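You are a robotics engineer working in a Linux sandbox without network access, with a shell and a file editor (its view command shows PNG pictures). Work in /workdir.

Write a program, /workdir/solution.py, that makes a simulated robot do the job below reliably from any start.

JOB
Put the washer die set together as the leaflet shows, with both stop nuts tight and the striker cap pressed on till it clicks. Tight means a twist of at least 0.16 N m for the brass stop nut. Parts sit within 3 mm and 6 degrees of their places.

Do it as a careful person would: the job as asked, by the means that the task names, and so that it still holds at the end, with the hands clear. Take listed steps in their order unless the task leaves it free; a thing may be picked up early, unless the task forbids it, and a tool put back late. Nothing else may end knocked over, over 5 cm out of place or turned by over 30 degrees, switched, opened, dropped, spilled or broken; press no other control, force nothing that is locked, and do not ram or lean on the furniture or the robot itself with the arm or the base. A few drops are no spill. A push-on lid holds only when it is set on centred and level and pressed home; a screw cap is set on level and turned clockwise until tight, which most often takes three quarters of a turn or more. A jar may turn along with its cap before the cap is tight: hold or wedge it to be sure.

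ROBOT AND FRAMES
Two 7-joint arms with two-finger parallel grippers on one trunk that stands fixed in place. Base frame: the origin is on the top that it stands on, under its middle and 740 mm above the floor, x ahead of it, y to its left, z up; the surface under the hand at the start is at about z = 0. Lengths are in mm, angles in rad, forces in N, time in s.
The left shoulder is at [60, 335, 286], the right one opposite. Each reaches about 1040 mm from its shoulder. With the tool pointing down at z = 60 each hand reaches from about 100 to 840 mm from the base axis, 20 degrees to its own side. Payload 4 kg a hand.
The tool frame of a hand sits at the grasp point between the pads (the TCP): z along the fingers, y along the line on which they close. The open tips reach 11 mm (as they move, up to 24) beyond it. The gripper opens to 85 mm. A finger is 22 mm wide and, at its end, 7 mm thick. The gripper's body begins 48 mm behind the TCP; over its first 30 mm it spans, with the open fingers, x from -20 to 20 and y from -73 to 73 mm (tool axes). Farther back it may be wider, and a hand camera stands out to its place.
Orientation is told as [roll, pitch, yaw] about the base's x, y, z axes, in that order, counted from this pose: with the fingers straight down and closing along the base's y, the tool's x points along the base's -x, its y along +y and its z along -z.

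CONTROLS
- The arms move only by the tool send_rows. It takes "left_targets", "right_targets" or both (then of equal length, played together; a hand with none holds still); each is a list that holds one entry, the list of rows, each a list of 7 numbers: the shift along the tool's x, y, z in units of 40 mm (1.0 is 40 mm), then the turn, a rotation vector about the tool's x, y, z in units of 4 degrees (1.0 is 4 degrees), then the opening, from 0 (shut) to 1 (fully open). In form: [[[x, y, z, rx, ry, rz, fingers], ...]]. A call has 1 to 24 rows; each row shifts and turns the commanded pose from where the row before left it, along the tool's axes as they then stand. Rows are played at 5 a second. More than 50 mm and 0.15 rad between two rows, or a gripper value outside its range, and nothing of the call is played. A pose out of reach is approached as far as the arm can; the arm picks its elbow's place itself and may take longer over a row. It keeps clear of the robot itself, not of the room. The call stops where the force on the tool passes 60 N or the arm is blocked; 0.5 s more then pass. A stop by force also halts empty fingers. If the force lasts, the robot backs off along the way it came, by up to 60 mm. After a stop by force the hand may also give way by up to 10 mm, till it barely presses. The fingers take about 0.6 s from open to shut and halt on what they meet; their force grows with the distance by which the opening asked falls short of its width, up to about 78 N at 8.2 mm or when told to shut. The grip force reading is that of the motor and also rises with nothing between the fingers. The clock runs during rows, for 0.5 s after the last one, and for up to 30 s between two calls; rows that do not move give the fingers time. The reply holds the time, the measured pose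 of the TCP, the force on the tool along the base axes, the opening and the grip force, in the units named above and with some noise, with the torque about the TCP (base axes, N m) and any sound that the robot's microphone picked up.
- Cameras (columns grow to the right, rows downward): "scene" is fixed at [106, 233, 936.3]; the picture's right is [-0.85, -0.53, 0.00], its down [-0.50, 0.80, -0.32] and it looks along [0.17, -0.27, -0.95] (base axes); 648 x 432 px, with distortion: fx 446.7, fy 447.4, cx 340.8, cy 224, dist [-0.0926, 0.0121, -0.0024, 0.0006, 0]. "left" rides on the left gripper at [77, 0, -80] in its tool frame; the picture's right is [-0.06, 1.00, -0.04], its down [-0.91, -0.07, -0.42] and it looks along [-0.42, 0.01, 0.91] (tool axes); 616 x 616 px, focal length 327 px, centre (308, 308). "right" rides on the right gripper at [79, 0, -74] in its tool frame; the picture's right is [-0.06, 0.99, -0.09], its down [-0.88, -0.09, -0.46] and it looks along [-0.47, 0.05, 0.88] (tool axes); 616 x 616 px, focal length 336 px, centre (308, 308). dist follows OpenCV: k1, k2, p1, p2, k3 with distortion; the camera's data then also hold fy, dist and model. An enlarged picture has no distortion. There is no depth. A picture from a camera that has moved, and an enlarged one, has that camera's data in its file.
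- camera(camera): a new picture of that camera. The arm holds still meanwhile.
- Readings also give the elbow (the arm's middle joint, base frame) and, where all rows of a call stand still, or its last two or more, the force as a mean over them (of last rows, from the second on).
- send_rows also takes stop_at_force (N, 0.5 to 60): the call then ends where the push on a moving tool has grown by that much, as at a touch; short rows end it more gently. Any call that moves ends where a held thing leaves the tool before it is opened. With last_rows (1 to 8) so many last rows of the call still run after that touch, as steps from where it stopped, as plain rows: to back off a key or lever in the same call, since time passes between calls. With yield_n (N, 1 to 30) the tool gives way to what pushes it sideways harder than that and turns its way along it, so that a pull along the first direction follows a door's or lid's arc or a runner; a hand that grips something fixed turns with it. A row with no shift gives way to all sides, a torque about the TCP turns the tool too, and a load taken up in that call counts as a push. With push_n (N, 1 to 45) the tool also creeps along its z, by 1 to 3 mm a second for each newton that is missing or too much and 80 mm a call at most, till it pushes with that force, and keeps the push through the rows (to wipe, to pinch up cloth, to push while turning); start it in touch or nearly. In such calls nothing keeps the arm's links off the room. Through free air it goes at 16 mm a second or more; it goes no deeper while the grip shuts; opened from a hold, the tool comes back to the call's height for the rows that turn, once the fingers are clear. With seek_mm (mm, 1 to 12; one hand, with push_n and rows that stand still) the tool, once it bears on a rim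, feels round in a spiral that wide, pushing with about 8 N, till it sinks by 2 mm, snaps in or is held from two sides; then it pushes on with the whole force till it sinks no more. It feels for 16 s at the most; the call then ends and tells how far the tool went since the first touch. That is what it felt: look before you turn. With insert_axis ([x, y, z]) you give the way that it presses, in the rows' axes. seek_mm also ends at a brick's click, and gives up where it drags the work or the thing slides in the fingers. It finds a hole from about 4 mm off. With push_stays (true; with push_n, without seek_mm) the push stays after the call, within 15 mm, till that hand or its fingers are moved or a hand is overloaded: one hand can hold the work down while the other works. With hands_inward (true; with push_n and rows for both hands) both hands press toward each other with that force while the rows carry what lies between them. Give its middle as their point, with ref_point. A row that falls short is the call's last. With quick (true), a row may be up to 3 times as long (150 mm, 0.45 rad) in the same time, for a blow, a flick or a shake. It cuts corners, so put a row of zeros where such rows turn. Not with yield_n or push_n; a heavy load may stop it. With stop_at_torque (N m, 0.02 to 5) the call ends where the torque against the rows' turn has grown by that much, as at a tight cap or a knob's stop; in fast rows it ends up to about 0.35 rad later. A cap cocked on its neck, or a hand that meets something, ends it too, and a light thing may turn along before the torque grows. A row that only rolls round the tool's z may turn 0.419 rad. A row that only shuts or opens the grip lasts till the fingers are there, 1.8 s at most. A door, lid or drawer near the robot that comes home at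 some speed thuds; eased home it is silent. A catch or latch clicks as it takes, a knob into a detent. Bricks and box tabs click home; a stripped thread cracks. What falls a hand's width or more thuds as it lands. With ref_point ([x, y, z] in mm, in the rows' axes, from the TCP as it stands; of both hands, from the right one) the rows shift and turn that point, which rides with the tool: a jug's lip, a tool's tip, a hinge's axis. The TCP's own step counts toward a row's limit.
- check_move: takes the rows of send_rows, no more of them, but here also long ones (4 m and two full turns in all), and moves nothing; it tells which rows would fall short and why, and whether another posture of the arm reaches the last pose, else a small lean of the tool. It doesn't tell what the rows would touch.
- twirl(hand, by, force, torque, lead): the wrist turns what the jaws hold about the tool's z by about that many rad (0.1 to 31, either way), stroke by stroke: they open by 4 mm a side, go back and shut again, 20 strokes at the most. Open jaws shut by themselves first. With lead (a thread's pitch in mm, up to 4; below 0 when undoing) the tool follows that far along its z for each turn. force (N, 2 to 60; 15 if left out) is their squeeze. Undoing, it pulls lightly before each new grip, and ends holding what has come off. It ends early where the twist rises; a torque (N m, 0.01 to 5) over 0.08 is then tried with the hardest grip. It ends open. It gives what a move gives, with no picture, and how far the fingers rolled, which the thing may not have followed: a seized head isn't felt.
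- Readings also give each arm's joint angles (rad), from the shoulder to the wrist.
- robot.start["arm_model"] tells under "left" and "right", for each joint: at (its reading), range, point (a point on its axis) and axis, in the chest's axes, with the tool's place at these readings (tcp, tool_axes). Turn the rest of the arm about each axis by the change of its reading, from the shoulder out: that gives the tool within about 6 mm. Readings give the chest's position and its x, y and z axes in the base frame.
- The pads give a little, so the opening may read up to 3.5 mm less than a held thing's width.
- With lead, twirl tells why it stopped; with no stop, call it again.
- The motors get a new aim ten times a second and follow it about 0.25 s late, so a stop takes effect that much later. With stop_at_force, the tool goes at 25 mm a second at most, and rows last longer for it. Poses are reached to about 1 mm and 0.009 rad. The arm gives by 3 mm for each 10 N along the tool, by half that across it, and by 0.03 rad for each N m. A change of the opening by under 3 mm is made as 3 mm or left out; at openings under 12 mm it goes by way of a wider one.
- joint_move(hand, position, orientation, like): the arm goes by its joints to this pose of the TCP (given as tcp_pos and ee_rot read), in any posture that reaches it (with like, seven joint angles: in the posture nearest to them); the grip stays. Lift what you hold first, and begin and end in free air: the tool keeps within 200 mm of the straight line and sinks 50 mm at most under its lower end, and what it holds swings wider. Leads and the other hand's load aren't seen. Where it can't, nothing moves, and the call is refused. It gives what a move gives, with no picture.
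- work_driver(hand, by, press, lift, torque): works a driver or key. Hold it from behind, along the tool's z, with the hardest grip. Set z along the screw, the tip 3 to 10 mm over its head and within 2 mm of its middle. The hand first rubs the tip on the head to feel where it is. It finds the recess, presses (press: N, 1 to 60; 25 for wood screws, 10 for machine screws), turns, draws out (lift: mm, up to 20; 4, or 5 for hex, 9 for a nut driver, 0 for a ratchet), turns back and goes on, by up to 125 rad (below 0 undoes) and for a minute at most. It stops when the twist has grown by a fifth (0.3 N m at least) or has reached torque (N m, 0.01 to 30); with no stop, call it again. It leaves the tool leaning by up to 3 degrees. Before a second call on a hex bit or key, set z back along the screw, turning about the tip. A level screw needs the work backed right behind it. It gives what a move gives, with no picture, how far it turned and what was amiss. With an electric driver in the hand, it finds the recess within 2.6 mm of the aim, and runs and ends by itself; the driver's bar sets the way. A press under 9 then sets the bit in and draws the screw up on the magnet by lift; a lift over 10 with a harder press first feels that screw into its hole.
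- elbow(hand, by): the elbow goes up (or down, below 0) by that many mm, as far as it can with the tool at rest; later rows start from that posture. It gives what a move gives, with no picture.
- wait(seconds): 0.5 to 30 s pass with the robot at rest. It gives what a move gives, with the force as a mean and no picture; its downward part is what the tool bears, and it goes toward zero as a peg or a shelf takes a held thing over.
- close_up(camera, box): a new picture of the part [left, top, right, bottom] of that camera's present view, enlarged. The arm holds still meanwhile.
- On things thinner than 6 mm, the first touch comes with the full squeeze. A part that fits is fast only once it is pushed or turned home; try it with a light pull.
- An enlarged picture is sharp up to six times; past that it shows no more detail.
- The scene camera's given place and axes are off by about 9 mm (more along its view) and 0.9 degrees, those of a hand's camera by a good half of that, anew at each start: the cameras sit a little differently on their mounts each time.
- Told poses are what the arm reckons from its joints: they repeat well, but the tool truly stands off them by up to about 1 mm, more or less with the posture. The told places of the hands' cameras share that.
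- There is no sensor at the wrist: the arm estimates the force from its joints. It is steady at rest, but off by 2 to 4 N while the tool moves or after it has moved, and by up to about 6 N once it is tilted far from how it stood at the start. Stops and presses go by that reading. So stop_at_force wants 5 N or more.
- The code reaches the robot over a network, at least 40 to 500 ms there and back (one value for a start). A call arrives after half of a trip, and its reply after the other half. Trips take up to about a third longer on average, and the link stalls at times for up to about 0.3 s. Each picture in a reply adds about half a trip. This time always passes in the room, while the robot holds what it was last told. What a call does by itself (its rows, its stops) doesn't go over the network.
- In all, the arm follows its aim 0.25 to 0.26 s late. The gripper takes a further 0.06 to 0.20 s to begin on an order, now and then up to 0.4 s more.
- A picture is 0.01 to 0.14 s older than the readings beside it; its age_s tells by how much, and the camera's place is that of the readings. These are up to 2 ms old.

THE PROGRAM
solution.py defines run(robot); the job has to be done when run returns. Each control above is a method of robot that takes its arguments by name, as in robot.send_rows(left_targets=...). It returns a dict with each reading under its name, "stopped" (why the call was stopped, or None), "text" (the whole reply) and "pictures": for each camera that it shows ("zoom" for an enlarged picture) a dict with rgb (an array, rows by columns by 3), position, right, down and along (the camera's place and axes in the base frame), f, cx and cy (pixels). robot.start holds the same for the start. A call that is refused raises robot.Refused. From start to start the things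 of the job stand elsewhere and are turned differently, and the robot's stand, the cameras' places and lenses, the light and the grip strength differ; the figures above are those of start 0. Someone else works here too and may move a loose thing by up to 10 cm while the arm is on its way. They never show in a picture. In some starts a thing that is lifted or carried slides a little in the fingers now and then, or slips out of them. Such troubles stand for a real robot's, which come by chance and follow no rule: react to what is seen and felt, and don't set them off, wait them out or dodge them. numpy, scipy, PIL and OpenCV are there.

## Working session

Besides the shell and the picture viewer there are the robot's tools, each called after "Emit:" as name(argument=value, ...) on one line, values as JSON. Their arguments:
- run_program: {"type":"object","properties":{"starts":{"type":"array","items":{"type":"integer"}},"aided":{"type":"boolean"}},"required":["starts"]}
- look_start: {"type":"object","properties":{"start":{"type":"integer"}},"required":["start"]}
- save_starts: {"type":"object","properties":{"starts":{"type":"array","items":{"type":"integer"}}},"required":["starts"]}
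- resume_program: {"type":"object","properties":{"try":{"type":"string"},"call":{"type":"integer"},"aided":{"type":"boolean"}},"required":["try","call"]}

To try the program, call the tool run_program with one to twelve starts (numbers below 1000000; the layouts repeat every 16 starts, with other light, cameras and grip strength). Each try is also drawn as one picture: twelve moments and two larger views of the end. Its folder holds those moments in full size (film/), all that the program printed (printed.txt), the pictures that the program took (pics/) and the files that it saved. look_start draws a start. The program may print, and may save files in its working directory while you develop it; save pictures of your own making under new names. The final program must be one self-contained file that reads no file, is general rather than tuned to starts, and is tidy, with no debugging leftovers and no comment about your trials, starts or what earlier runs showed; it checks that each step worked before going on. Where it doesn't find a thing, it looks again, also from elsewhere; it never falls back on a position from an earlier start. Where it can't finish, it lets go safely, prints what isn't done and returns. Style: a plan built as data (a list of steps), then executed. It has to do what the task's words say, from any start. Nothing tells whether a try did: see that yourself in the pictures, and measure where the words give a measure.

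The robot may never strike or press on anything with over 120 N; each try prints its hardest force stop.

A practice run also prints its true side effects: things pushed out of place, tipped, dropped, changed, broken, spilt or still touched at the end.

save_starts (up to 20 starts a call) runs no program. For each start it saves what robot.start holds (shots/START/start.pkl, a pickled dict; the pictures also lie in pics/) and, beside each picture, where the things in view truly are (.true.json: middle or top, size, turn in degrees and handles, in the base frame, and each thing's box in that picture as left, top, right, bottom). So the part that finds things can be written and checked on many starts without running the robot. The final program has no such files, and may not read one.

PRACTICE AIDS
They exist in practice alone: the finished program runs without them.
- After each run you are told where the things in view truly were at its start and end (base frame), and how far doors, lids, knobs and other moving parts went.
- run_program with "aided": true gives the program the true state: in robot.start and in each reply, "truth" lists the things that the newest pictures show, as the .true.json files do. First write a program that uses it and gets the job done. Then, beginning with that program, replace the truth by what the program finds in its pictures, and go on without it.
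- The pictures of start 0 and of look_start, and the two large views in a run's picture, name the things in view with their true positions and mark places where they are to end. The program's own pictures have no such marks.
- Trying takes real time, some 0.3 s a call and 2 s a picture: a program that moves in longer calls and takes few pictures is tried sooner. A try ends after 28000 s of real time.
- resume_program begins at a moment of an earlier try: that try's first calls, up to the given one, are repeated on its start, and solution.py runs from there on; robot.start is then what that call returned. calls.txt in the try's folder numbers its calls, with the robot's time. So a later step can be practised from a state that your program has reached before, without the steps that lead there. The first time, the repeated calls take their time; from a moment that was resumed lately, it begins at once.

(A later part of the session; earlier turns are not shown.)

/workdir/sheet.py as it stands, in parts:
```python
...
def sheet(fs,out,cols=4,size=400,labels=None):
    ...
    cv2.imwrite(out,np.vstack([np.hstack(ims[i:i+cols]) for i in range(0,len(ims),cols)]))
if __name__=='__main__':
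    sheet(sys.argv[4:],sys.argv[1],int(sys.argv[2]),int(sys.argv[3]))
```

Emit:
run_program(starts=[7], aided=true)

```text
start 7: the program ran to its end; ended at 238 s after 138 calls; force stops 0; side effects: none; picture: runs/005_start7/film.png
truly, at the start (base frame, mm): die shoe middle [378.0, 58.0, 67.0], turned -94.0 degrees; die ring middle [425.0, 212.0, 20.0], turned 121.0 degrees; yellow stripper bridge middle [316.0, 213.0, 21.0], turned 72.0 degrees; blue die spring middle [313.0, 302.0, 39.0], turned -150.0 degrees; blue die spring middle [374.0, -83.0, 39.0], turned -106.0 degrees; punch plate middle [240.0, 28.0, 17.0], turned -140.0 degrees; blanking punch middle [233.0, 183.0, 45.0], turned 167.0 degrees; red striker cap middle [410.0, -157.0, 20.0], turned -6.0 degrees; brass stop nut middle [231.0, 106.0, 18.0], turned -102.0 degrees; brass stop nut middle [226.0, -167.0, 9.0], turned -14.0 degrees; washer die set leaflet middle [596.0, 86.0, 129.0], turned -85.0 degrees; washer die set kit board middle [353.0, 51.0, 15.0], turned -85.0 degrees
truly, at the end (base frame, mm): die shoe middle [378.0, 58.0, 67.0], turned -94.0 degrees; die ring middle [426.0, 211.0, 20.0], turned 122.0 degrees; yellow stripper bridge middle [316.0, 212.0, 21.0], turned 72.0 degrees; blue die spring middle [313.0, 302.0, 39.0], turned -149.0 degrees; blue die spring middle [374.0, -83.0, 39.0], turned -106.0 degrees; punch plate middle [241.0, 30.0, 17.0], turned -140.0 degrees; red striker cap middle [410.0, -158.0, 20.0], turned -7.0 degrees; brass stop nut middle [231.0, 106.0, 18.0], turned -101.0 degrees; brass stop nut middle [226.0, -167.0, 9.0], turned -14.0 degrees; washer die set kit board middle [353.0, 51.0, 15.0], turned -85.0 degrees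; washer die set leaflet middle [596.0, 86.0, 129.0], turned -85.0 degrees
gap 56.4 0.1
gap 38.8 62.9
die ring [-0.1, 2.4, 0.5] [-0.4, 0.5, -1.8]
gap 56.1 0.1
gap 59.8 0.0
gap 43.9 66.6
yellow stripper bridge [1.0, 0.7, -0.4] [1.4, 0.9, -4.4]
gap 60.5 0.0
gap 45.2 0.1
gap 28.6 70.4
blue die spring [-0.7, -1.7, 0.0] [0.3, -2.1, -1.7]
gap 45.6 0.0
gap 64.3 0.0
gap 47.9 65.0
punch plate [-0.9, 0.1, 0.6] [2.0, -0.7, -4.1]
gap 64.3 0.1
gap 46.2 0.0
gap 29.6 65.4
blanking punch [0.2, -1.6, -0.1] [-0.6, 0.6, -2.3]
gap 45.6 0.2
gap 54.7 0.1
gap 38.8 62.8
red striker cap [-0.9, 0.5, -1.3] [0.8, 1.6, 0.1]
gap 54.7 0.1
gap 45.9 0.1
gap 29.9 78.4
brass stop nut [1.6, -2.0, -1.2] [0.1, 0.0, 1.0]
short right [330. -30. 330.] [333.4, -30.6, 329.5] time_s: 226.4
left_tcp_pos: [329.9, 130.4, 249.4]
left_ee_rot: [-0.003, 0.0, 0.003]
left_ft_force: [-1.2, -1.1, 0.3]
left_wrist_torque: [0.09, -0.24, -0.18]
left_finger_gap: 29.9
left_finger_force: 78
gap 45.6 0.0
```

```bash
cd /workdir; ls runs/005_start7; python3 -c "
import pickle,sheet
L=pickle.load(open('runs/005_start7/log.pkl','rb'))
L=[l for i,l in enumerate(L) if i%4!=3]
sheet.sheet([l[2]['rgb'][:,:,::-1].copy() for l in L],'tmp/a.png',6,320,[l[0] for l in L])
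"
```

```text
calls.txt
film
film.png
log.pkl
pics
printed.txt
solution.py
```

View /workdir/tmp/a.png

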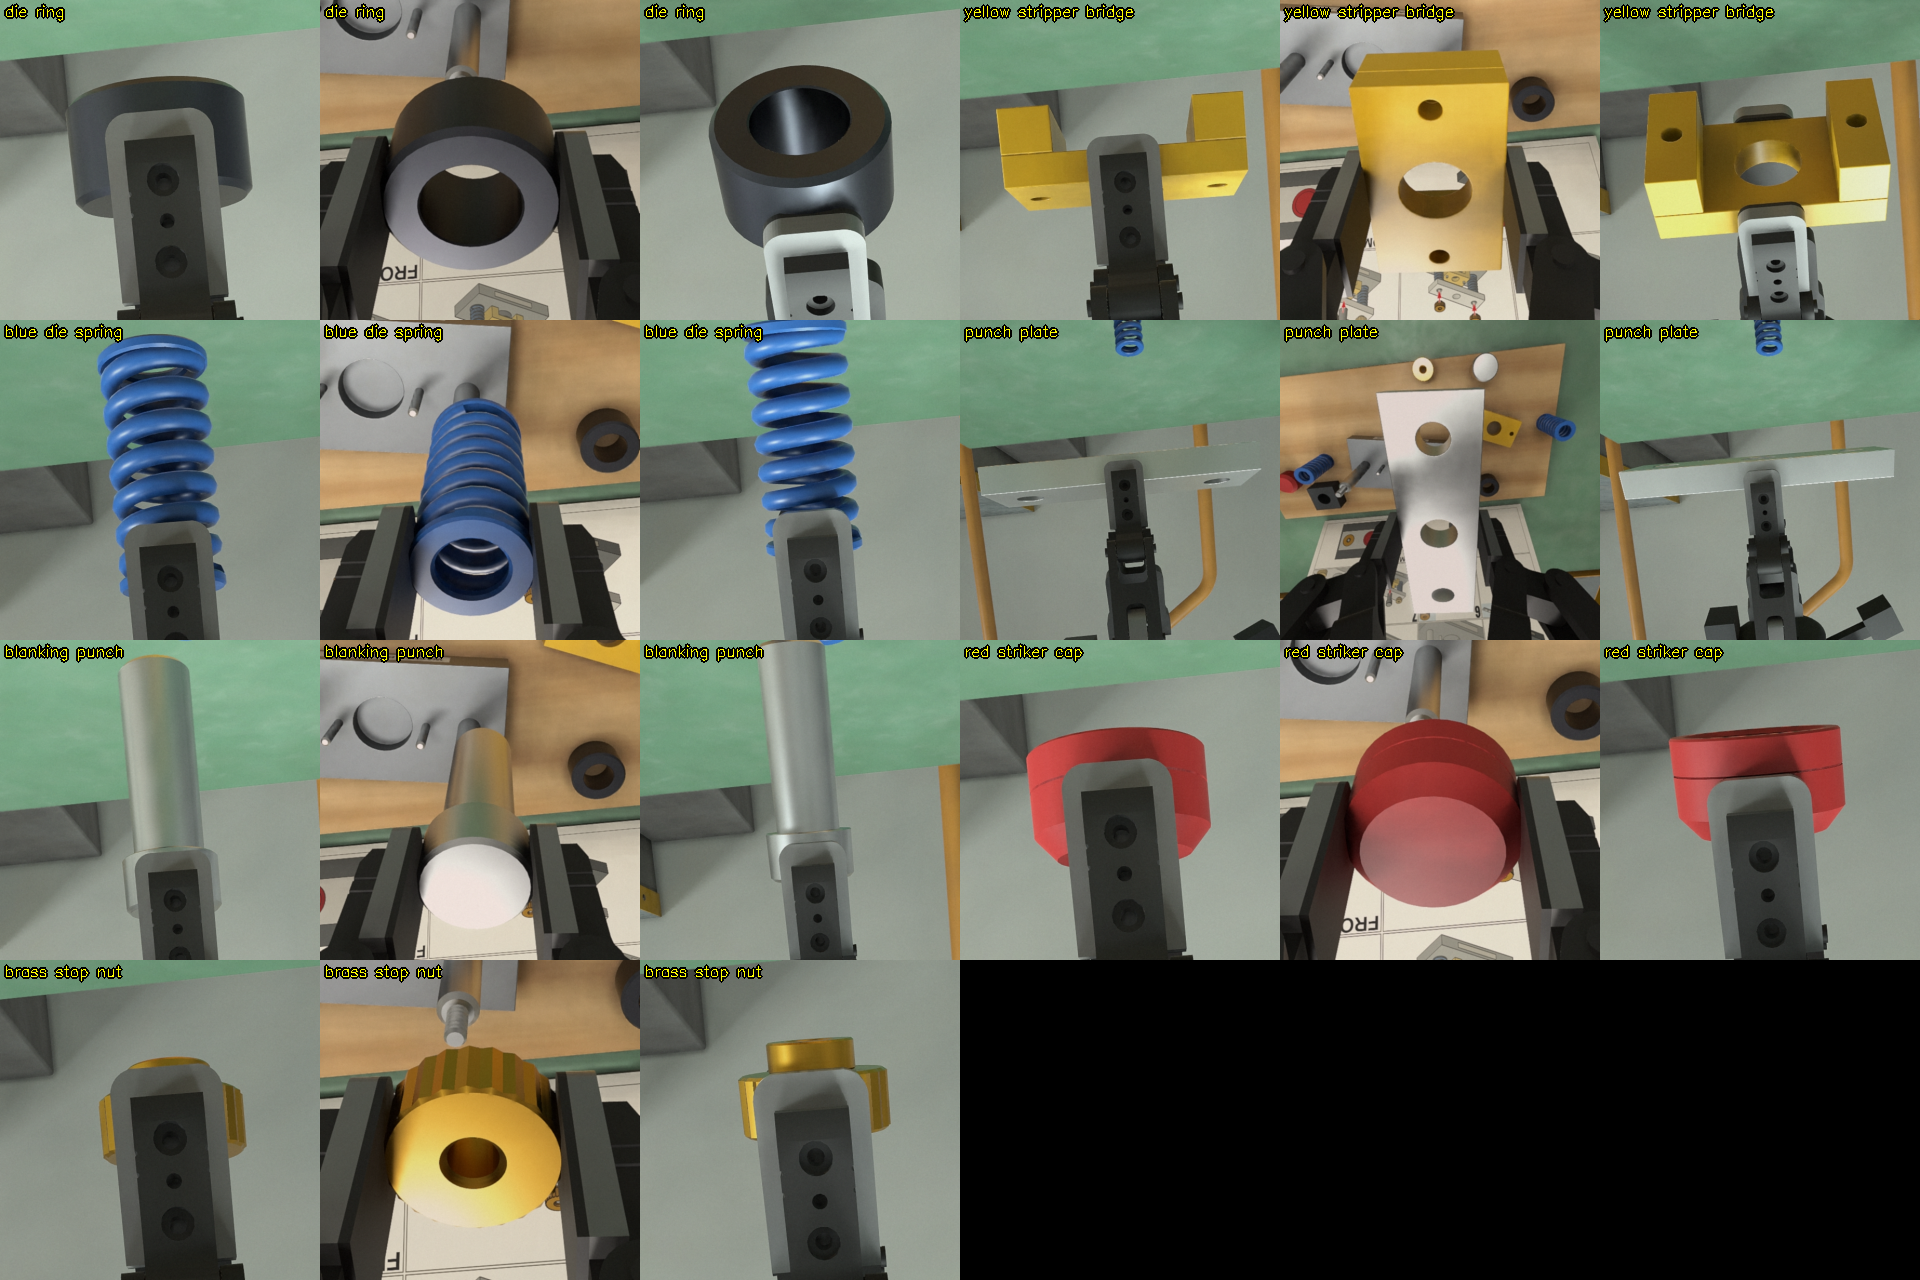

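```bash
cd /workdir; mkdir -p src
cat > src/1_geometry.py <<'EOF'
"""Puts the washer die set together.

Every part has a solid model. Parts are found by matching the edges of these models in the hand
cameras' pictures, and are measured again before a grasp, in the fingers and in their seats.
Lengths are in mm, angles in rad; a pose is a 4 x 4 matrix.
"""
import itertools
from collections import namedtuple
from dataclasses import dataclass

import cv2
import numpy as np
from scipy.spatial.transform import Rotation

# ---------------------------------------------------------------- poses

X, Y, Z = np.eye(3)
FINGERS_DOWN = np.diag([-1.0, 1.0, -1.0])


def pose(rotation=np.eye(3), position=(0, 0, 0)):
    result = np.eye(4)
    result[:3, :3], result[:3, 3] = rotation, position
    return result


def inverse(frame):
    return pose(frame[:3, :3].T, -frame[:3, :3].T @ frame[:3, 3])


def carry(frame, points):
    return points @ frame[:3, :3].T + frame[:3, 3]


def shift(vector):
    return pose(position=vector)


def spin(vector):
    return cv2.Rodrigues(np.asarray(vector, float))[0]


def spin_of(rotation):
    return Rotation.from_matrix(rotation).as_rotvec()


def norm(vectors):
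    return np.linalg.norm(vectors, axis=-1)


def unit(vectors):
    return vectors / np.maximum(norm(vectors), 1e-9)[..., None]


def swing(start, end):
    """The shortest rotation vector that takes one direction to another."""
    axis = np.cross(start, end)
    return (unit(axis) if norm(axis) > 1e-9 else X) * np.arctan2(norm(axis), start @ end)


def tilt_of(frame):
    return np.arccos(np.clip(frame[2, 2], -1, 1))


def apart(first, second):
    return norm(first[:3, 3] - second[:3, 3])


def spread(low, high, step):
    """The middles of equal pieces, none longer than step, between low and high."""
    count = max(1, int(np.ceil(abs(high - low) / step)))
    return low + (np.arange(count) + 0.5) * (high - low) / count


# ---------------------------------------------------------------- solid models

class Box:
    def __init__(self, x, y, z):
        self.low, self.high = np.sort([x, y, z]).T.astype(float)

    def distance(self, points):
        out = np.maximum(self.low - points, points - self.high)
        x, y, z = out[..., 0], out[..., 1], out[..., 2]
        outside = np.sqrt(np.maximum(x, 0) ** 2 + np.maximum(y, 0) ** 2 + np.maximum(z, 0) ** 2)
        return outside + np.minimum(np.maximum(np.maximum(x, y), z), 0)

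    def creases(self, step):
        for axis, direction in enumerate(np.eye(3)):
            values = list(zip(self.low, self.high))
            values[axis] = spread(*values[axis], step)
            for point in itertools.product(*values):
                yield point, direction

    def flanks(self, step):
        return ()


class Round:
    """A turned body about an upright axis at (x, y); its profile is (radius, height) pairs."""

    def __init__(self, *profile, x=0.0, y=0.0):
        self.profile, self.x, self.y = profile, x, y
        self.radii, self.heights = np.array(profile, float).T

    def distance(self, points):
        height = points[..., 2]
        side = np.sqrt((points[..., 0] - self.x) ** 2 + (points[..., 1] - self.y) ** 2)
        side -= np.interp(height, self.heights, self.radii)
        end = np.maximum(self.heights[0] - height, height - self.heights[-1])
        outside = np.sqrt(np.maximum(side, 0) ** 2 + np.maximum(end, 0) ** 2)
        return outside + np.minimum(np.maximum(side, end), 0)

    def creases(self, step):
        for radius, height in self.profile:
            for angle in spread(0, 2 * np.pi, min(step / radius, 0.4)):
                cos, sin = np.cos(angle), np.sin(angle)
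                yield (self.x + radius * cos, self.y + radius * sin, height), (-sin, cos, 0)

    def flanks(self, step):
        for (radius, low), (next_radius, high) in itertools.pairwise(self.profile):
            if radius == next_radius:
                for height in spread(low, high, step):
                    yield self.x, self.y, height, radius


class Shape:
    """Solids less cuts, with sample points along all their edges."""

    def __init__(self, solids, cuts=(), step=2.5):
        self.solids, self.cuts = solids, cuts
        samples = np.array([crease for body in (*solids, *cuts) for crease in body.creases(step)])
        points, tangents = samples[:, 0], samples[:, 1]
        sharp = self.is_sharp(points, tangents)
        self.points, self.tangents = points[sharp], tangents[sharp]
        self.flanks = np.reshape([flank for body in solids for flank in body.flanks(step)], (-1, 4))
        self.half = np.abs(self.points).max(0)
        self.radius = norm(self.points).max()
        self.ray = np.r_[0.8, 1.6, spread(2, 2 * self.radius, max(2.5, self.radius / 20))]

    def distance(self, points):
        result = np.min([body.distance(points) for body in self.solids], 0)
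        for body in self.cuts:
            result = np.maximum(result, -body.distance(points))
        return result

    def is_sharp(self, points, tangents):
        """Tells true edges from seams that lie in a face, inside the shape or in the air."""
        first = unit(np.cross(tangents, (0.31, 0.53, 0.79)))
        second = np.cross(tangents, first)
        inside = sum(self.distance(points + 0.1 * (np.cos(a) * first + np.sin(a) * second)) < 0
                     for a in np.arange(32) * np.pi / 16)
        return (inside > 1) & (inside < 31) & (np.abs(inside - 16) > 1)

    def edges(self, eye):
        """Points and tangents of the creases and outlines that can be seen from eye."""
        centres, radii = self.flanks[:, :3], self.flanks[:, 3:]
        toward = (eye - centres) * (1, 1, 0)
        cos = radii / np.maximum(norm(toward), 1e-6)[:, None]
        beside = cos[:, 0] < 1
        centres, radii, cos, toward = centres[beside], radii[beside], cos[beside], toward[beside]
        middles = centres + radii * cos * unit(toward)
        across = radii * np.sqrt(1 - cos ** 2) * np.cross(Z, unit(toward))
        points = np.vstack([self.points, middles + across, middles - across])
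        tangents = np.vstack([self.tangents, np.tile(Z, (2 * len(middles), 1))])
        rays = points[:, None] + unit(eye - points)[:, None] * self.ray[:, None]
        seen = self.distance(rays).min(1) > -0.05
        return points[seen], tangents[seen]


SIDES = (-1, 1)
POST_X, DOWEL_X = 58.0, 30.0

# Loose parts have their origin in their middle, the shoe and the board under theirs.
SHOE = Shape(
    [Box((-85, 85), (-45, 45), (0, 20)),
     *(Round((8, 20), (8, 96), (5.5, 98.5), x=side * POST_X) for side in SIDES),
     *(Round((4, 98.5), (4, 114.5), (2.8, 116), x=side * POST_X) for side in SIDES),
     *(Round((3, 20), (3, 47), (2, 48), x=side * DOWEL_X) for side in SIDES)],
    [Round((20.6, 12), (20.6, 20))], step=4)
RING = Shape([Round((18.5, -11), (20, -9.5), (20, 9.5), (18.5, 11))],
             [Round((11.5, -11), (11.5, 11))])
BRIDGE = Shape(
    [Box((-38, 38), (-22, 22), (-12, 12))],
    [Box((-22, 22), (-22, 22), (-12, 0)), Round((11.6, 0), (11.6, 12)),
     *(Round((3.5, -12), (3.5, 12), x=side * DOWEL_X) for side in SIDES)], step=3)
SPRING = Shape([Round((14.5, -30), (14.5, 30))], [Round((9, -30), (9, 30))])
PLATE = Shape(
    [Box((-82, 82), (-24, 24), (-8, 8))],
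    [Round((11.6, -8), (11.6, 8)),
     *(Round((8.6, -8), (8.6, 8), x=side * POST_X) for side in SIDES)], step=4)
NUT = Shape([Round((9, -9), (9, -3)), Round((14.6, -3), (14.6, 9))],
            [Round((5.4, -9), (4.2, -7.8), (4.2, 7.8), (5.4, 9))])
PUNCH = Shape([Round((11, -36), (11, 22)), Round((15, 22), (15, 35), (14, 36))])
CAP = Shape([Round((19.5, -11), (19.5, 7), (15, 11))], [Round((15.4, -11), (15.4, -3))])
EOF
cat > src/2_vision.py <<'EOF'


# ---------------------------------------------------------------- measuring in pictures

class View:
    """A picture. Its camera stands at the told place, corrected by the lens's calibration."""

    def __init__(self, picture, lens, tool=None, blind=None):
        axes = np.column_stack([picture[key] for key in ("right", "down", "along")])
        self.told = pose(spin(spin_of(axes)), picture["position"])
        self.lens, self.tool = lens, tool
        self.focal = picture["f"]
        self.centre = np.array([picture["cx"], picture["cy"]]) - 0.5
        self.image = cv2.GaussianBlur(np.float32(picture["rgb"]), (0, 0), 0.7)
        self.size = np.array(self.image.shape[1::-1])
        self.blind = np.zeros(self.image.shape[:2], np.uint8)
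        self.grain = max(1.0, np.median(norm(np.diff(self.image[::4], axis=1))))

    @property
    def frame(self):
        return self.told @ self.lens.correction

    def pixels(self, local):
        """Where points, given in the camera's frame, lie in the picture."""
        return self.centre + self.focal * local[..., :2] / np.maximum(local[..., 2:], 1)

    def project(self, points):
        return self.pixels(carry(inverse(self.frame), points))

    def shows(self, pixels):
        inside = np.all((pixels > 3) & (pixels < self.size - 4), axis=-1)
        column, row = np.clip(pixels, 0, self.size - 1).astype(int).T
        return inside & (self.blind[row, column] == 0)

    def colours(self, pixels):
        return cv2.remap(self.image, np.float32(pixels), None, cv2.INTER_LINEAR,
                         borderMode=cv2.BORDER_REPLICATE)

    def trace(self, placed, points, tangents):
        """Edge samples of a thing at a pose: camera-frame points, pixels and pixel normals."""
        relative = inverse(self.frame) @ placed
        local = carry(relative, points)
        pixels = self.pixels(local)
        along = unit(self.pixels(local + 0.1 * tangents @ relative[:3, :3].T) - pixels)
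        keep = self.shows(pixels) & (local[:, 2] > 20)
        return local[keep], pixels[keep], along[keep, ::-1] * (-1, 1)

    def nearest_edges(self, pixels, normals, reach):
        """Offsets along the normals to the picture's edges within about reach, and their worth."""
        steps = np.arange(-int(2.5 * reach) - 3, int(2.5 * reach) + 4)
        line = pixels[:, None] + normals[:, None] * steps[:, None]
        aside = normals[:, None, ::-1] * (-1.5, 1.5)
        left, middle, right = (self.colours(line + side * aside) for side in (-1, 0, 1))
        mean = (left + middle + right) / 3
        across = norm(mean[:, 2:] - mean[:, :-2]) / 2
        lengthwise = norm(left - right)[:, 2:-2] / 3
        before, slope, after = across[:, :-2], across[:, 1:-1], across[:, 2:]
        peak = (slope >= before) & (slope > after)
        bend = np.minimum(before - 2 * slope + after, -1e-6)
        offsets = steps[2:-2] + peak * (before - after) / (2 * bend)
        worth = peak * slope ** 2 / (slope ** 2 + (2 * self.grain) ** 2 + (2 * lengthwise) ** 2)
        worth = worth ** 2 * np.exp(-0.5 * (offsets / reach) ** 2)
        share = worth ** 2 * np.sqrt(slope) + 1e-12
        return (share * offsets).sum(1) / share.sum(1), worth.max(1)

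    def misfit(self, placed, edges, reach):
        """Weighted equations that tie a small camera-frame motion of a thing to its edges."""
        local, pixels, normals = self.trace(placed, *edges)
        if len(local) < 3:
            return np.zeros((0, 6)), np.zeros(0), np.zeros(0)
        scale = self.focal / np.median(local[:, 2])
        reach = max(reach * scale, 0.7)
        offsets, worth = self.nearest_edges(pixels, normals, reach)
        inward = -(normals * local[:, :2]).sum(1) / local[:, 2]
        slide = np.c_[normals, inward] * self.focal / local[:, 2:]
        weight = np.sqrt(worth) / (reach + 0.5)
        return np.c_[slide, np.cross(local, slide)] * weight[:, None], offsets * weight, worth


def adjoint(frame):
    """Takes a small motion (shift, turn) in a frame's own axes to its parent's axes."""
    rotation = frame[:3, :3]
    return np.block([[rotation, np.cross(frame[:3, 3], rotation.T).T],
                     [np.zeros((3, 3)), rotation]])


def nudge(motion):
    return pose(spin(motion[3:]), motion[:3])


def edges_in(view, shape, placed):
    return shape.edges((inverse(placed) @ view.frame)[:3, 3])


def fit(shape, guess, views, reaches=(3, 2, 1.2, 0.7, 0.4, 0.25), slack=(20, 0.5)):
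    """Moves a shape from a guessed pose onto its edges. Gives the pose and the share that fits."""
    placed, prior = guess, np.diag(np.repeat(slack, 3) ** -2.0)
    for reach in reaches:
        edges = [edges_in(view, shape, placed) for view in views]
        for _ in range(3):
            back = inverse(placed) @ guess
            matrix, vector = prior.copy(), prior @ np.r_[back[:3, 3], spin_of(back[:3, :3])]
            worths = []
            for view, seen in zip(views, edges):
                rows, offsets, worth = view.misfit(placed, seen, reach)
                rows = rows @ adjoint(inverse(view.frame) @ placed)
                matrix += rows.T @ rows
                vector += rows.T @ offsets
                worths.extend(worth)
            placed = placed @ nudge(np.linalg.solve(matrix, vector))
    return placed, sum(worths) / max(len(worths), 30)
EOF
cat > build.sh <<'EOF'
#!/bin/bash
cd /workdir; cat src/[0-9]*.py > core.py; cp core.py solution.py
if [ "$1" = dev ]; then cat dev_tail.py >> solution.py; fi
python3 -c "import solution"
EOF
chmod +x build.sh; cat src/[0-9]*.py > core.py
cat > dev.py <<'EOF'
import json,glob,pickle,cv2,numpy as np,types,sheet
from core import *
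np.set_printoptions(precision=2,suppress=True,linewidth=170)
def loadpic(f):
    d=json.load(open(f[:-4]+'.json')); d['rgb']=cv2.imread(f)[:,:,::-1].copy(); return d
def mklens(): return types.SimpleNamespace(correction=np.eye(4))
SH={'die shoe':SHOE,'die ring':RING,'yellow stripper bridge':BRIDGE,'blue die spring':SPRING,'punch plate':PLATE,'blanking punch':PUNCH,'red striker cap':CAP,'brass stop nut':NUT}
def truth(s): return json.load(open(f'/workdir/shots/{s%16}/pics/000_scene.true.json'))['things']
def tpose(t):
    c=np.array(t['centre'])
    if 'shoe' in t['name'] or 'washer' in t['name']: c[2]=t['foot_top_z'][0]
    return pose(spin(Z*np.radians(t['yaw'])),c)
def overlay(v,items,scale=1,crop=False):
    im=cv2.resize(np.uint8(np.clip(v.image,0,255))[:,:,::-1].copy(),None,fx=scale,fy=scale,interpolation=cv2.INTER_CUBIC); P=[]
    b=cv2.resize(v.blind,None,fx=scale,fy=scale)>0; im[b]=im[b]*0.7+(60,0,60)
    for sh,T in items:
        l,p,n=v.trace(T,*edges_in(v,sh,T)); p=(p+0.5)*scale-0.5; P+=list(p)
        for q in p: cv2.circle(im,tuple(np.int32(q*16)),20,(0,255,0),-1,cv2.LINE_AA,4)
    if crop and P:
        lo=np.maximum(np.min(P,0)-25,0).astype(int);hi=(np.max(P,0)+25).astype(int); im=im[lo[1]:hi[1],lo[0]:hi[0]]
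    return im
EOF
cat > solution.py <<'EOF'
import numpy as np, pickle
from scipy.spatial.transform import Rotation as Rot
D=np.diag([-1.,1,-1])
def proj(c,P):
    d=np.array(P)-c['position']; z=d@c['along']
    return np.array([c['cx']+c['f']*(d@c['right'])/z, c['cy']+c['f']*(d@c['down'])/z]), z
def E(r,p,y): return Rot.from_euler('xyz',[r,p,y]).as_matrix()@D
def run(robot):
    st=[robot.start]; G={'left':1,'right':1}; log=[]
    def move(h,p,R):
        p=np.array(p,float); r=st[0]
        p0=np.array(r[h+'_tcp_pos']); R0=Rot.from_euler('xyz',r[h+'_ee_rot']).as_matrix()@D
        rv=Rot.from_matrix(R0.T@R).as_rotvec()
        n=int(max(np.linalg.norm(p-p0)/40,np.linalg.norm(rv)/0.13))+1
        rows=[]
        for i in range(n):
            Ri=R0@Rot.from_rotvec(rv*i/n).as_matrix()
            rows.append([*(Ri.T@(p-p0)/n/40),*(rv/n/np.radians(4)),G[h]])
        rows.append([0]*6+[G[h]])
        for i in range(0,len(rows),24):
            st[0]=robot.send_rows(**{h+'_targets':[rows[i:i+24]]})
        if np.linalg.norm(p-st[0][h+'_tcp_pos'])>3: print('short',h,p,st[0][h+'_tcp_pos'])
    def keep(name,h,pic): log.append((name,h,pic,{k:v for k,v in st[0].items() if k not in('pictures','text','truth')}))
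    def zoom(h,P,size,name):
        s0=robot.start; c=s0['pictures'][h]; Q=E(*st[0][h+'_ee_rot'])@E(*s0[h+'_ee_rot']).T
        cam=dict(c,position=Q@(c['position']-s0[h+'_tcp_pos'])+st[0][h+'_tcp_pos'],**{k:Q@c[k] for k in ('right','down','along')})
        uv,z=proj(cam,P); s=max(52,cam['f']*size/z)
        box=np.clip([uv[0]-s,uv[1]-s,uv[0]+s,uv[1]+s],0,616).astype(int).tolist()
        keep(name,h,robot.close_up(camera=h,box=box)['pictures']['zoom'])
    c=np.array([t for t in robot.start['truth'] if 'shoe' in t['name']][0]['centre'])
    move('right',[330,-480,330],E(0,0,-0.5))
    for h,s in (('left',1),('right',-1)):
        for y in (s*60,s*220):
            move(h,[360,c[1]+y,400],E(0,0.15,s*0.15)); keep('over',h,robot.camera(camera=h)['pictures'][h])
        for roll,pitch,yaw in ((0,0.3,0),(0,-0.4,0),(0.45,0,0),(-0.45,0,0),(0,0,s*0.9),(0,0,s*1.8),(0,0.4,s*2.9)):
            R=E(roll,pitch,yaw); move(h,c-R@[-15,0,150],R); zoom(h,c-[0,0,15],110,'shoe')
        move(h,[300,c[1]+s*120,230],E(0,0.5,0))
        for g in (0,0.35,0.55,0.75,1):
            G[h]=g; st[0]=robot.send_rows(**{h+'_targets':[[[0]*6+[g]]]}); keep('fingers',h,robot.camera(camera=h)['pictures'][h])
        move(h,[330,s*480,330],E(0,0,s*0.5))
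    keep('scene','scene',robot.close_up(camera='scene',box=[0,0,648,432])['pictures']['zoom'])
    pickle.dump(log,open('log.pkl','wb'))
EOF
```

```text
(no output)
```

Emit:
run_program(starts=[6,11,13], aided=true)

```text
start 6: the program ran to its end; ended at 101 s after 62 calls; force stops 0; side effects: none; picture: runs/006_start6/film.png
truly, at the start (base frame, mm): die shoe middle [361.0, 64.0, 65.0], turned -90.0 degrees; die ring middle [477.0, -98.0, 18.0], turned -46.0 degrees; yellow stripper bridge middle [368.0, 268.0, 19.0], turned -92.0 degrees; blue die spring middle [292.0, 172.0, 37.0], turned -98.0 degrees; blue die spring middle [145.0, 221.0, 10.0], turned 95.0 degrees; punch plate middle [222.0, 302.0, 13.0], turned -171.0 degrees; blanking punch middle [368.0, -105.0, 43.0], turned -144.0 degrees; red striker cap middle [418.0, 188.0, 18.0], turned -156.0 degrees; brass stop nut middle [260.0, -133.0, 16.0], turned 169.0 degrees; brass stop nut middle [219.0, -222.0, 6.0], turned -4.0 degrees; washer die set leaflet middle [599.0, 65.0, 128.0], turned -84.0 degrees; washer die set kit board middle [335.0, 38.0, 13.0], turned -84.0 degrees
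truly, at the end (base frame, mm): die shoe middle [361.0, 64.0, 65.0], turned -90.0 degrees; die ring middle [477.0, -98.0, 18.0], turned -46.0 degrees; yellow stripper bridge middle [368.0, 268.0, 19.0], turned -92.0 degrees; blue die spring middle [292.0, 172.0, 37.0], turned -98.0 degrees; blue die spring middle [145.0, 221.0, 10.0], turned 95.0 degrees; punch plate middle [222.0, 302.0, 13.0], turned -171.0 degrees; blanking punch middle [368.0, -105.0, 43.0], turned -144.0 degrees; red striker cap middle [418.0, 188.0, 18.0], turned -156.0 degrees; brass stop nut middle [260.0, -133.0, 16.0], turned 169.0 degrees; brass stop nut middle [219.0, -222.0, 6.0], turned -4.0 degrees
short left [288.77133374  64.         197.31787397] [306.9, 63.9, 200.5]
short left [346.          -1.24483012 200.06706535] [307.1, 63.9, 200.6]

start 11: the program ran to its end; ended at 92 s after 62 calls; force stops 0; side effects: none; picture: runs/006_start11/film.png
truly, at the start (base frame, mm): die shoe middle [394.0, -65.0, 62.0], turned -93.0 degrees; die ring middle [440.0, -265.0, 15.0], turned -61.0 degrees; yellow stripper bridge middle [439.0, 125.0, 16.0], turned -169.0 degrees; blue die spring middle [384.0, 262.0, 6.0], turned 179.0 degrees; blue die spring middle [306.0, 105.0, 34.0], turned -29.0 degrees; punch plate middle [251.0, -68.0, 12.0], turned -131.0 degrees; blanking punch middle [520.0, -145.0, 7.0], turned 89.0 degrees; red striker cap middle [475.0, -39.0, 15.0], turned -99.0 degrees; brass stop nut middle [380.0, -299.0, 13.0], turned 2.0 degrees; brass stop nut middle [189.0, -272.0, 1.0], turned 18.0 degrees; washer die set leaflet middle [657.0, -73.0, 124.0], turned -93.0 degrees; washer die set kit board middle [359.0, -63.0, 10.0], turned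 -93.0 degrees
truly, at the end (base frame, mm): die shoe middle [394.0, -65.0, 62.0], turned -93.0 degrees; die ring middle [440.0, -265.0, 15.0], turned -61.0 degrees; yellow stripper bridge middle [439.0, 125.0, 16.0], turned -169.0 degrees; blue die spring middle [384.0, 262.0, 6.0], turned 179.0 degrees; blue die spring middle [306.0, 105.0, 34.0], turned -29.0 degrees; punch plate middle [251.0, -68.0, 12.0], turned -131.0 degrees; blanking punch middle [520.0, -145.0, 7.0], turned 89.0 degrees; red striker cap middle [475.0, -39.0, 15.0], turned -99.0 degrees; brass stop nut middle [380.0, -299.0, 13.0], turned 2.0 degrees; brass stop nut middle [189.0, -272.0, 1.0], turned 18.0 degrees
short right [321.77133374 -65.         194.31787397] [346.1, -65.2, 197.9]
short right [3.79000000e+02 2.44830117e-01 1.97067065e+02] [378.8, -2.7, 196.5]
short right [384.67585048 -53.25009636 212.        ] [379.6, -4.3, 197.0]
short right [397.40803142 -50.39228554 212.        ] [378.9, -4.9, 197.1]
short right [350.69833752 -75.6697632  206.00042424] [379.1, -6.6, 197.1]

start 13: the program ran to its end; ended at 81 s after 62 calls; force stops 0; side effects: none; picture: runs/006_start13/film.png
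truly, at the start (base frame, mm): die shoe middle [359.0, -19.0, 64.0], turned 84.0 degrees; die ring middle [385.0, 103.0, 17.0], turned -114.0 degrees; yellow stripper bridge middle [276.0, 118.0, 18.0], turned 112.0 degrees; blue die spring middle [167.0, 132.0, 36.0], turned 163.0 degrees; blue die spring middle [109.0, 248.0, 9.0], turned -96.0 degrees; punch plate middle [170.0, -9.0, 14.0], turned -167.0 degrees; blanking punch middle [337.0, -209.0, 42.0], turned 53.0 degrees; red striker cap middle [284.0, -191.0, 17.0], turned 155.0 degrees; brass stop nut middle [177.0, -177.0, 15.0], turned 131.0 degrees; brass stop nut middle [184.0, -291.0, 7.0], turned -68.0 degrees; washer die set leaflet middle [538.0, -23.0, 127.0], turned -93.0 degrees; washer die set kit board middle [274.0, -8.0, 12.0], turned -93.0 degrees; narrow flattened carton middle [892.0, -531.0, 138.0], turned -93.0 degrees
truly, at the end (base frame, mm): die shoe middle [359.0, -19.0, 64.0], turned 84.0 degrees; die ring middle [385.0, 103.0, 17.0], turned -114.0 degrees; yellow stripper bridge middle [276.0, 118.0, 18.0], turned 112.0 degrees; blue die spring middle [167.0, 132.0, 36.0], turned 163.0 degrees; blue die spring middle [109.0, 248.0, 9.0], turned -96.0 degrees; punch plate middle [170.0, -9.0, 14.0], turned -167.0 degrees; blanking punch middle [337.0, -209.0, 42.0], turned 53.0 degrees; red striker cap middle [284.0, -191.0, 17.0], turned 155.0 degrees; brass stop nut middle [177.0, -177.0, 15.0], turned 131.0 degrees; brass stop nut middle [184.0, -291.0, 7.0], turned -68.0 degrees
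short right [360. -79. 400.] [357.8, -114.7, 392.8]
short right [286.77133374 -19.         196.31787397] [323.1, -19.7, 202.3]
short right [344.          46.24483012 199.06706535] [344.4, 20.3, 198.5]
short right [349.67585048  -7.25009636 214.        ] [345.0, 18.1, 198.8]
short right [362.40803142  -4.39228554 214.        ] [344.5, 17.6, 198.8]
short right [315.69833752 -29.6697632  208.00042424] [344.9, 15.9, 198.6]
```

```bash
cd /workdir; cat > ba.py <<'EOF'
from dev import *
import sys
def bundle(items,lenses,reaches=(5,3,2,1.2,0.7,0.4,0.3,0.3)):
    # items: [shape,pose,views,slack]
    n=len(items)
    for reach in reaches:
        E=[[edges_in(v,it[0],it[1]) for v in it[2]] for it in items]
        for _ in range(4):
            N=6*(n+len(lenses)); A=np.zeros((N,N)); b=np.zeros(N)
            for k,l in enumerate(lenses):
                s=slice(6*(n+k),6*(n+k)+6); w=np.repeat([5,0.01],3)**-2.; A[s,s]+=np.diag(w); B=inverse(l.correction); b[s]+=w*np.r_[B[:3,3],spin_of(B[:3,:3])]
            W=[]
            for i,it in enumerate(items):
                s=slice(6*i,6*i+6); A[s,s]+=np.diag(np.array(it[3])**-2.)
                for v,e in zip(it[2],E[i]):
                    r,o,w=v.misfit(it[1],e,reach); J=np.zeros((len(r),N)); J[:,s]=r@adjoint(inverse(v.frame)@it[1]); k=n+[id(l) for l in lenses].index(id(v.lens)); J[:,6*k:6*k+6]=-r
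                    A+=J.T@J; b+=J.T@o; W.append(w.mean())
            x=np.linalg.solve(A,b).reshape(-1,6)
            for i,it in enumerate(items): it[1]=it[1]@nudge(x[i])
            for k,l in enumerate(lenses): l.correction=l.correction@nudge(x[n+k])
    return np.array(W)
if __name__=='__main__':
  ims=[];out={}
  for s in (6,11,13):
    L=pickle.load(open(f'runs/006_start{s}/log.pkl','rb'))
    for h in ('left','right'):
        lens=mklens(); V=[View(l[2],lens) for l in L if l[0]=='shoe' and l[1]==h]
        if len(sys.argv)>1 and (s,h) in((6,'left'),(11,'right')):
            for l in L:
                if l[1]==h and l[0]!='fingers': print(l[3][h+'_joint angles'])
        T=tpose(truth(s)[0]); it=[SHOE,T,V,[10,10,10,1e-5,1e-5,.1]]
        W=bundle([it],[lens]); print(s,h,it[1][:3,3]-T[:3,3],lens.correction[:3,3],np.degrees(spin_of(lens.correction[:3,:3])),W)
        out[s,h]=(lens.correction,it[1])
        ims+=[overlay(v,[(SHOE,it[1])],1.5,True) for v in V[:2]]
  sheet.sheet(ims[:4],'tmp/a.png',2,700); pickle.dump(out,open('tmp/cal.pkl','wb'))
EOF
time python3 ba.py 1
```

```text
[2.745, -0.433, 1.756, 1.372, 0.291, 1.745, 2.053]
[2.066, -0.415, 1.452, 1.517, 0.309, 1.778, 2.389]
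[3.047, -0.82, 1.963, 1.504, 0.494, 1.468, 2.039]
[3.061, -0.541, 1.651, 2.136, 0.949, 1.122, 1.246]
[3.061, -0.541, 1.653, 2.136, 0.949, 1.122, 1.248]
[2.346, -1.014, 1.285, 2.213, 0.909, 0.997, 1.696]
[3.033, -0.63, 1.84, 1.815, 0.653, 1.218, 0.852]
[3.06, -0.6, 1.939, 1.778, 0.597, 1.192, 0.04]
[3.056, -0.122, 2.018, 2.257, 0.677, 0.644, -1.288]
6 left [-0.04  0.12  3.66] [-3.69  2.74 -4.93] [0.18 0.16 0.31] [0.47 0.36 0.36 0.37 0.39 0.42 0.5 ]
6 right [-0.56 -0.37  3.34] [-0.14  3.74 -1.49] [ 0.01 -0.02 -0.51] [0.46 0.36 0.36 0.33 0.4  0.43 0.45]
11 left [-0.23 -0.52  3.5 ] [-1.59 -0.94 -1.35] [ 0.18 -0.14 -0.35] [0.42 0.37 0.35 0.35 0.41 0.36 0.47]
[1.424, 0.667, 1.824, 1.375, -0.665, 2.032, -3.06]
[1.257, 0.494, 1.85, 1.513, -0.421, 1.89, -2.744]
[1.166, 0.953, 1.395, 1.408, -0.881, 1.819, -2.969]
[1.883, 0.925, 1.829, 2.047, -0.944, 1.248, -2.909]
[1.225, 0.62, 1.513, 2.131, -1.07, 1.386, -2.37]
[1.515, 1.426, 2.018, 1.323, -1.037, 2.051, -3.063]
[1.515, 1.421, 2.019, 1.335, -1.04, 2.046, -3.063]
[1.517, 1.421, 2.019, 1.34, -1.038, 2.046, -3.06]
[1.517, 1.421, 2.021, 1.351, -1.042, 2.042, -3.061]
11 right [-3.46 -1.13  2.74] [-7.82 -4.47  5.88] [0.44 1.26 0.23] [0.37 0.29 0.32 0.37 0.36 0.35 0.37]
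13 left [0.69 0.28 4.59] [-4.15  1.59 -4.34] [-0.34  0.38 -0.2 ] [0.42 0.3  0.28 0.34 0.34 0.4  0.43]
13 right [ 0.48 -2.35  4.36] [-5.83  4.68 -6.29] [0.38 1.03 0.39] [0.4  0.27 0.28 0.3  0.33 0.32 0.34]
real	0m5.436s
user	0m5.122s
sys	0m0.269s
```

View /workdir/tmp/a.png

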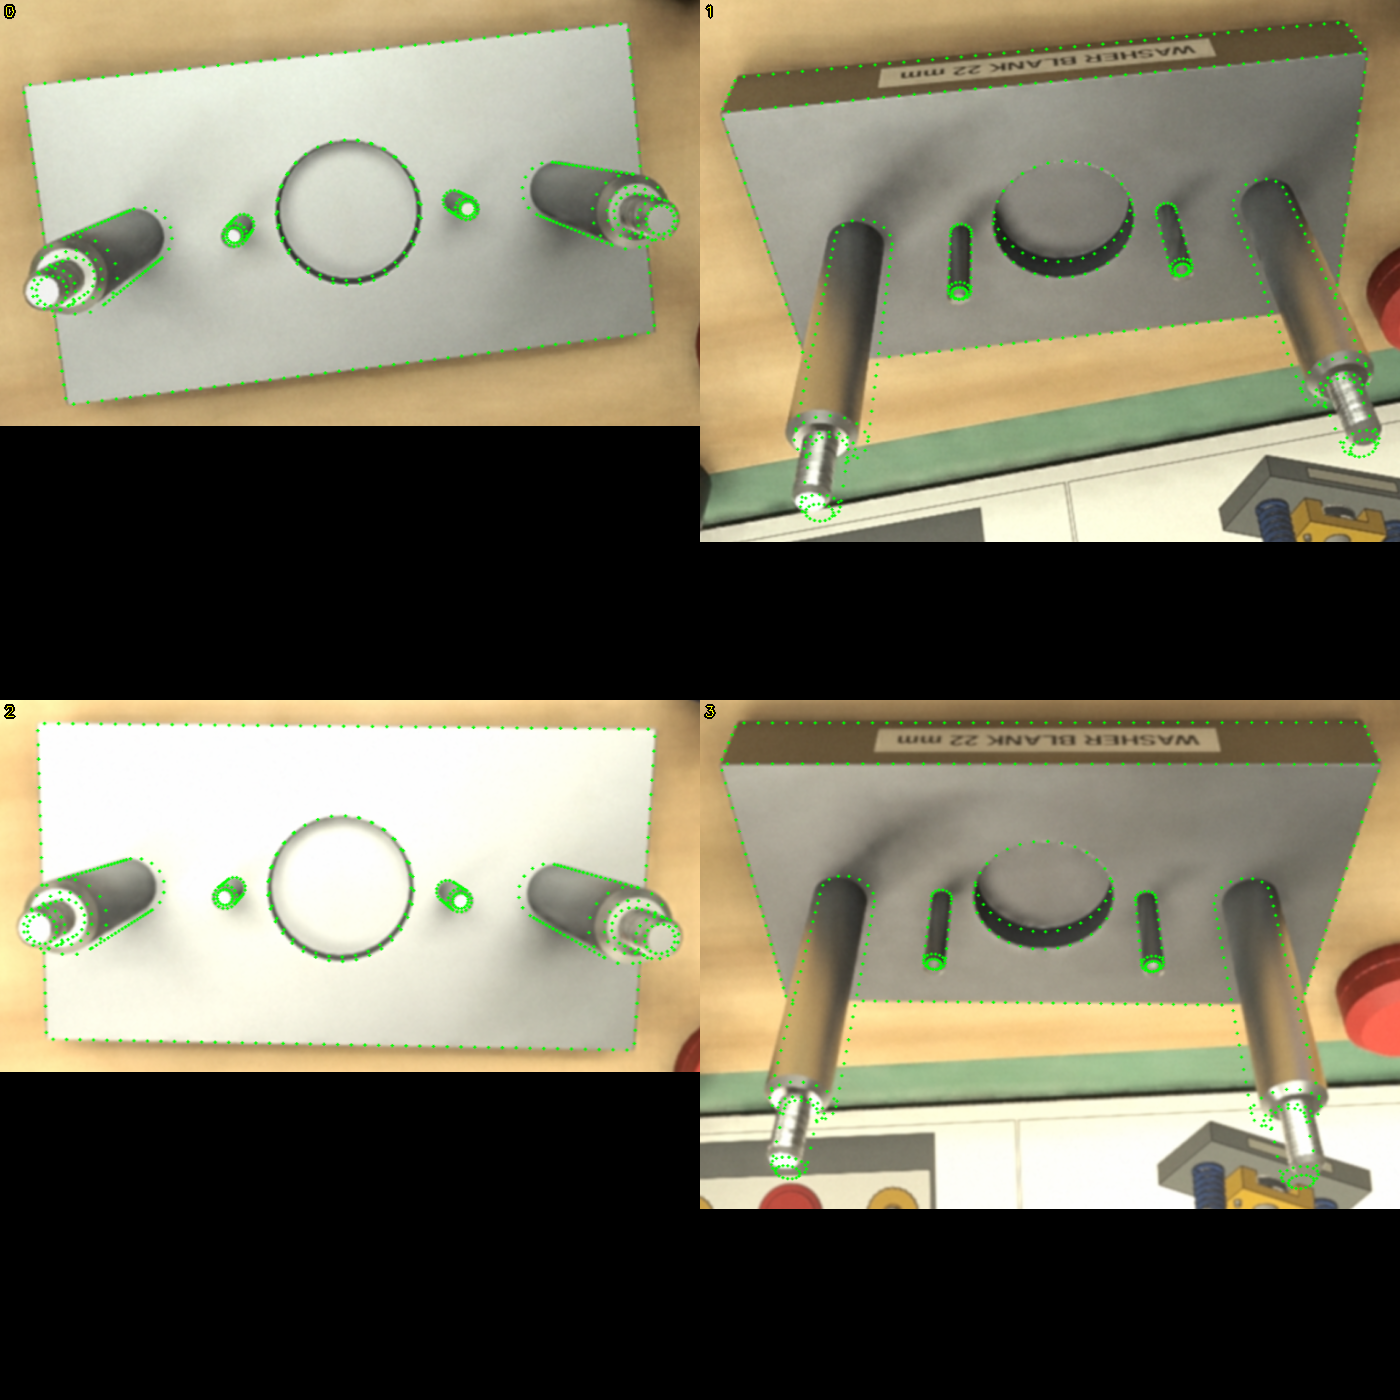

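```bash
cd /workdir; cat > dims.py <<'EOF'
from ba import *
def shoe(p):
    return Shape([Box((-85,85),(-45,45),(0,p['h'])),
     *(Round((p['pr'],p['h']),(p['pr'],p['p1']),(p['pr2'],p['p2']),x=s*p['px']) for s in SIDES),
     *(Round((p['sr'],p['p2']),(p['sr'],p['s1']),(p['sr2'],p['top']),x=s*p['px']) for s in SIDES),
     *(Round((p['dr'],p['h']),(p['dr'],p['d1']),(p['dr2'],p['d2']),x=s*p['dx']) for s in SIDES)],[Round((p['kr'],p['k0']),(p['kr'],p['h']))],step=4)
def score(sh,sets,reach):
    W=[v.misfit(T,edges_in(v,sh,T),reach)[2] for T,V in sets for v in V]; return np.concatenate(W).mean()
def ascend(mk,p,sets,reach,step):
    for k in p:
        ds=np.array([-2,-1,0,1,2])*step; sc=[score(mk({**p,k:p[k]+d}),sets,reach)-1e-6*abs(d) for d in ds]; p[k]=round(float(p[k]+ds[np.argmax(sc)]),2)
    print(p,round(max(sc),3),flush=True)
if __name__=='__main__':
  p=dict(h=22,px=60,pr=8,p1=96,pr2=6,p2=98,sr=4,s1=114.5,sr2=2.8,top=116,dx=30,dr=3,d1=50.5,dr2=2,d2=52,kr=20.5,k0=14)
  S=[]
  for s,h in ((6,'left'),(6,'right'),(11,'left')):
    L=pickle.load(open(f'runs/006_start{s}/log.pkl','rb')); lens=mklens()
    S.append(([None,tpose(truth(s)[0]),[View(l[2],lens) for l in L if l[0]=='shoe' and l[1]==h],[10,10,10,1e-5,1e-5,.1]],lens,tpose(truth(s)[0])))
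  for reach,step in ((0.5,0.4),(0.3,0.2),(0.2,0.1)):
    for it,lens,T in S:
        it[0]=shoe(p); W=bundle([it],[lens]); print(it[1][:3,3]-T[:3,3],lens.correction[:3,3],np.degrees(spin_of(lens.correction[:3,:3])),W)
    sets=[(fit(it[0],it[1],[v],(0.7,0.4,0.25))[0],[v]) for it,_,_ in S for v in it[2]]
    ascend(shoe,p,sets,reach,step)
  k=0
  for it,_,_ in S:
    for v in it[2]:
        T=sets[k][0];k+=1; print(T[:3,3]-it[1][:3,3],np.degrees(spin_of(T[:3,:3]@it[1][:3,:3].T)))
EOF
time python3 dims.py
```

```text
[-0.03  0.13  1.58] [-1.7   1.74 -4.64] [-0.01 -0.24  0.53] [0.7  0.59 0.59 0.6  0.61 0.65 0.63]
[-0.51 -0.22  1.21] [ 0.42  2.81 -1.27] [-0.15 -0.14 -0.26] [0.63 0.54 0.56 0.52 0.63 0.61 0.63]
[-0.26 -0.51  1.4 ] [ 0.05 -1.51 -1.07] [ 0.08 -0.47 -0.29] [0.68 0.58 0.54 0.55 0.57 0.58 0.62]
{'h': 22.0, 'px': 60.0, 'pr': 8.0, 'p1': 95.6, 'pr2': 6.0, 'p2': 98.0, 'sr': 4.0, 's1': 113.7, 'sr2': 3.6, 'top': 115.6, 'dx': 30.0, 'dr': 3.0, 'd1': 51.3, 'dr2': 1.6, 'd2': 51.2, 'kr': 20.1, 'k0': 13.2} 0.753
[-0.03  0.15  1.6 ] [-1.67  1.69 -4.56] [-0.02 -0.24  0.53] [0.73 0.67 0.67 0.68 0.69 0.71 0.64]
[-0.52 -0.25  1.29] [ 0.48  2.74 -1.26] [-0.16 -0.16 -0.25] [0.66 0.61 0.66 0.59 0.69 0.67 0.62]
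[-0.26 -0.49  1.42] [ 0.03 -1.53 -1.  ] [ 0.08 -0.46 -0.3 ] [0.71 0.66 0.61 0.64 0.65 0.62 0.62]
{'h': 22.0, 'px': 60.0, 'pr': 8.0, 'p1': 95.6, 'pr2': 6.0, 'p2': 98.0, 'sr': 4.0, 's1': 113.3, 'sr2': 3.4, 'top': 115.8, 'dx': 30.0, 'dr': 3.0, 'd1': 51.3, 'dr2': 1.6, 'd2': 51.2, 'kr': 20.1, 'k0': 12.8} 0.695
[-0.04  0.16  1.63] [-1.67  1.67 -4.54] [-0.03 -0.24  0.52] [0.75 0.68 0.68 0.68 0.7  0.72 0.64]
[-0.51 -0.25  1.3 ] [ 0.54  2.84 -1.26] [-0.14 -0.17 -0.25] [0.68 0.62 0.66 0.59 0.7  0.68 0.63]
[-0.25 -0.49  1.43] [ 0.04 -1.48 -0.99] [ 0.09 -0.47 -0.3 ] [0.73 0.67 0.61 0.63 0.66 0.63 0.63]
{'h': 22.1, 'px': 60.1, 'pr': 8.0, 'p1': 95.5, 'pr2': 6.1, 'p2': 97.9, 'sr': 3.9, 's1': 113.1, 'sr2': 3.3, 'top': 115.6, 'dx': 30.1, 'dr': 2.9, 'd1': 51.3, 'dr2': 1.6, 'd2': 51.2, 'kr': 20.1, 'k0': 12.6} 0.68
[ 0.    0.07 -0.19] [0.14 0.01 0.02]
[0.01 0.07 0.13] [ 0.03 -0.15  0.03]
[-0.    0.06  0.15] [ 0.04 -0.15  0.03]
[-0.01 -0.11 -0.07] [-0.16 -0.04 -0.07]
[ 0.15  0.14 -0.45] [0.1  0.02 0.04]
[-0.08  0.19 -0.28] [ 0.02 -0.01 -0.02]
[ 0.09 -0.17 -0.44] [-0.01 -0.08  0.02]
[-0.17 -0.07  0.13] [0.1  0.05 0.  ]
[ 0.16  0.06 -0.23] [-0.06 -0.15  0.05]
[ 0.07  0.09 -0.23] [ 0.14 -0.08  0.03]
[ 0.14 -0.09  0.11] [-0.16  0.07 -0.09]
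[ 0.01 -0.19 -0.06] [-0.15 -0.01 -0.03]
[ 0.   -0.3  -0.14] [-0.12 -0.02  0.02]
[ 0.07 -0.12 -0.03] [-0.17 -0.06 -0.03]
[ 0.05 -0.13  0.02] [-0.03 -0.05 -0.04]
[0.04 0.04 0.16] [ 0.   -0.2   0.05]
[ 0.03  0.17 -0.  ] [ 0.13 -0.08  0.09]
[ 0.09 -0.19  0.02] [-0.18 -0.09 -0.09]
[ 0.03  0.13 -0.34] [ 0.11 -0.04  0.04]
[ 0.11  0.04 -0.66] [-0.   -0.04 -0.05]
[ 0.09 -0.15 -0.18] [-0.05 -0.16 -0.02]
real	0m33.335s
user	0m33.208s
sys	0m0.243s
```

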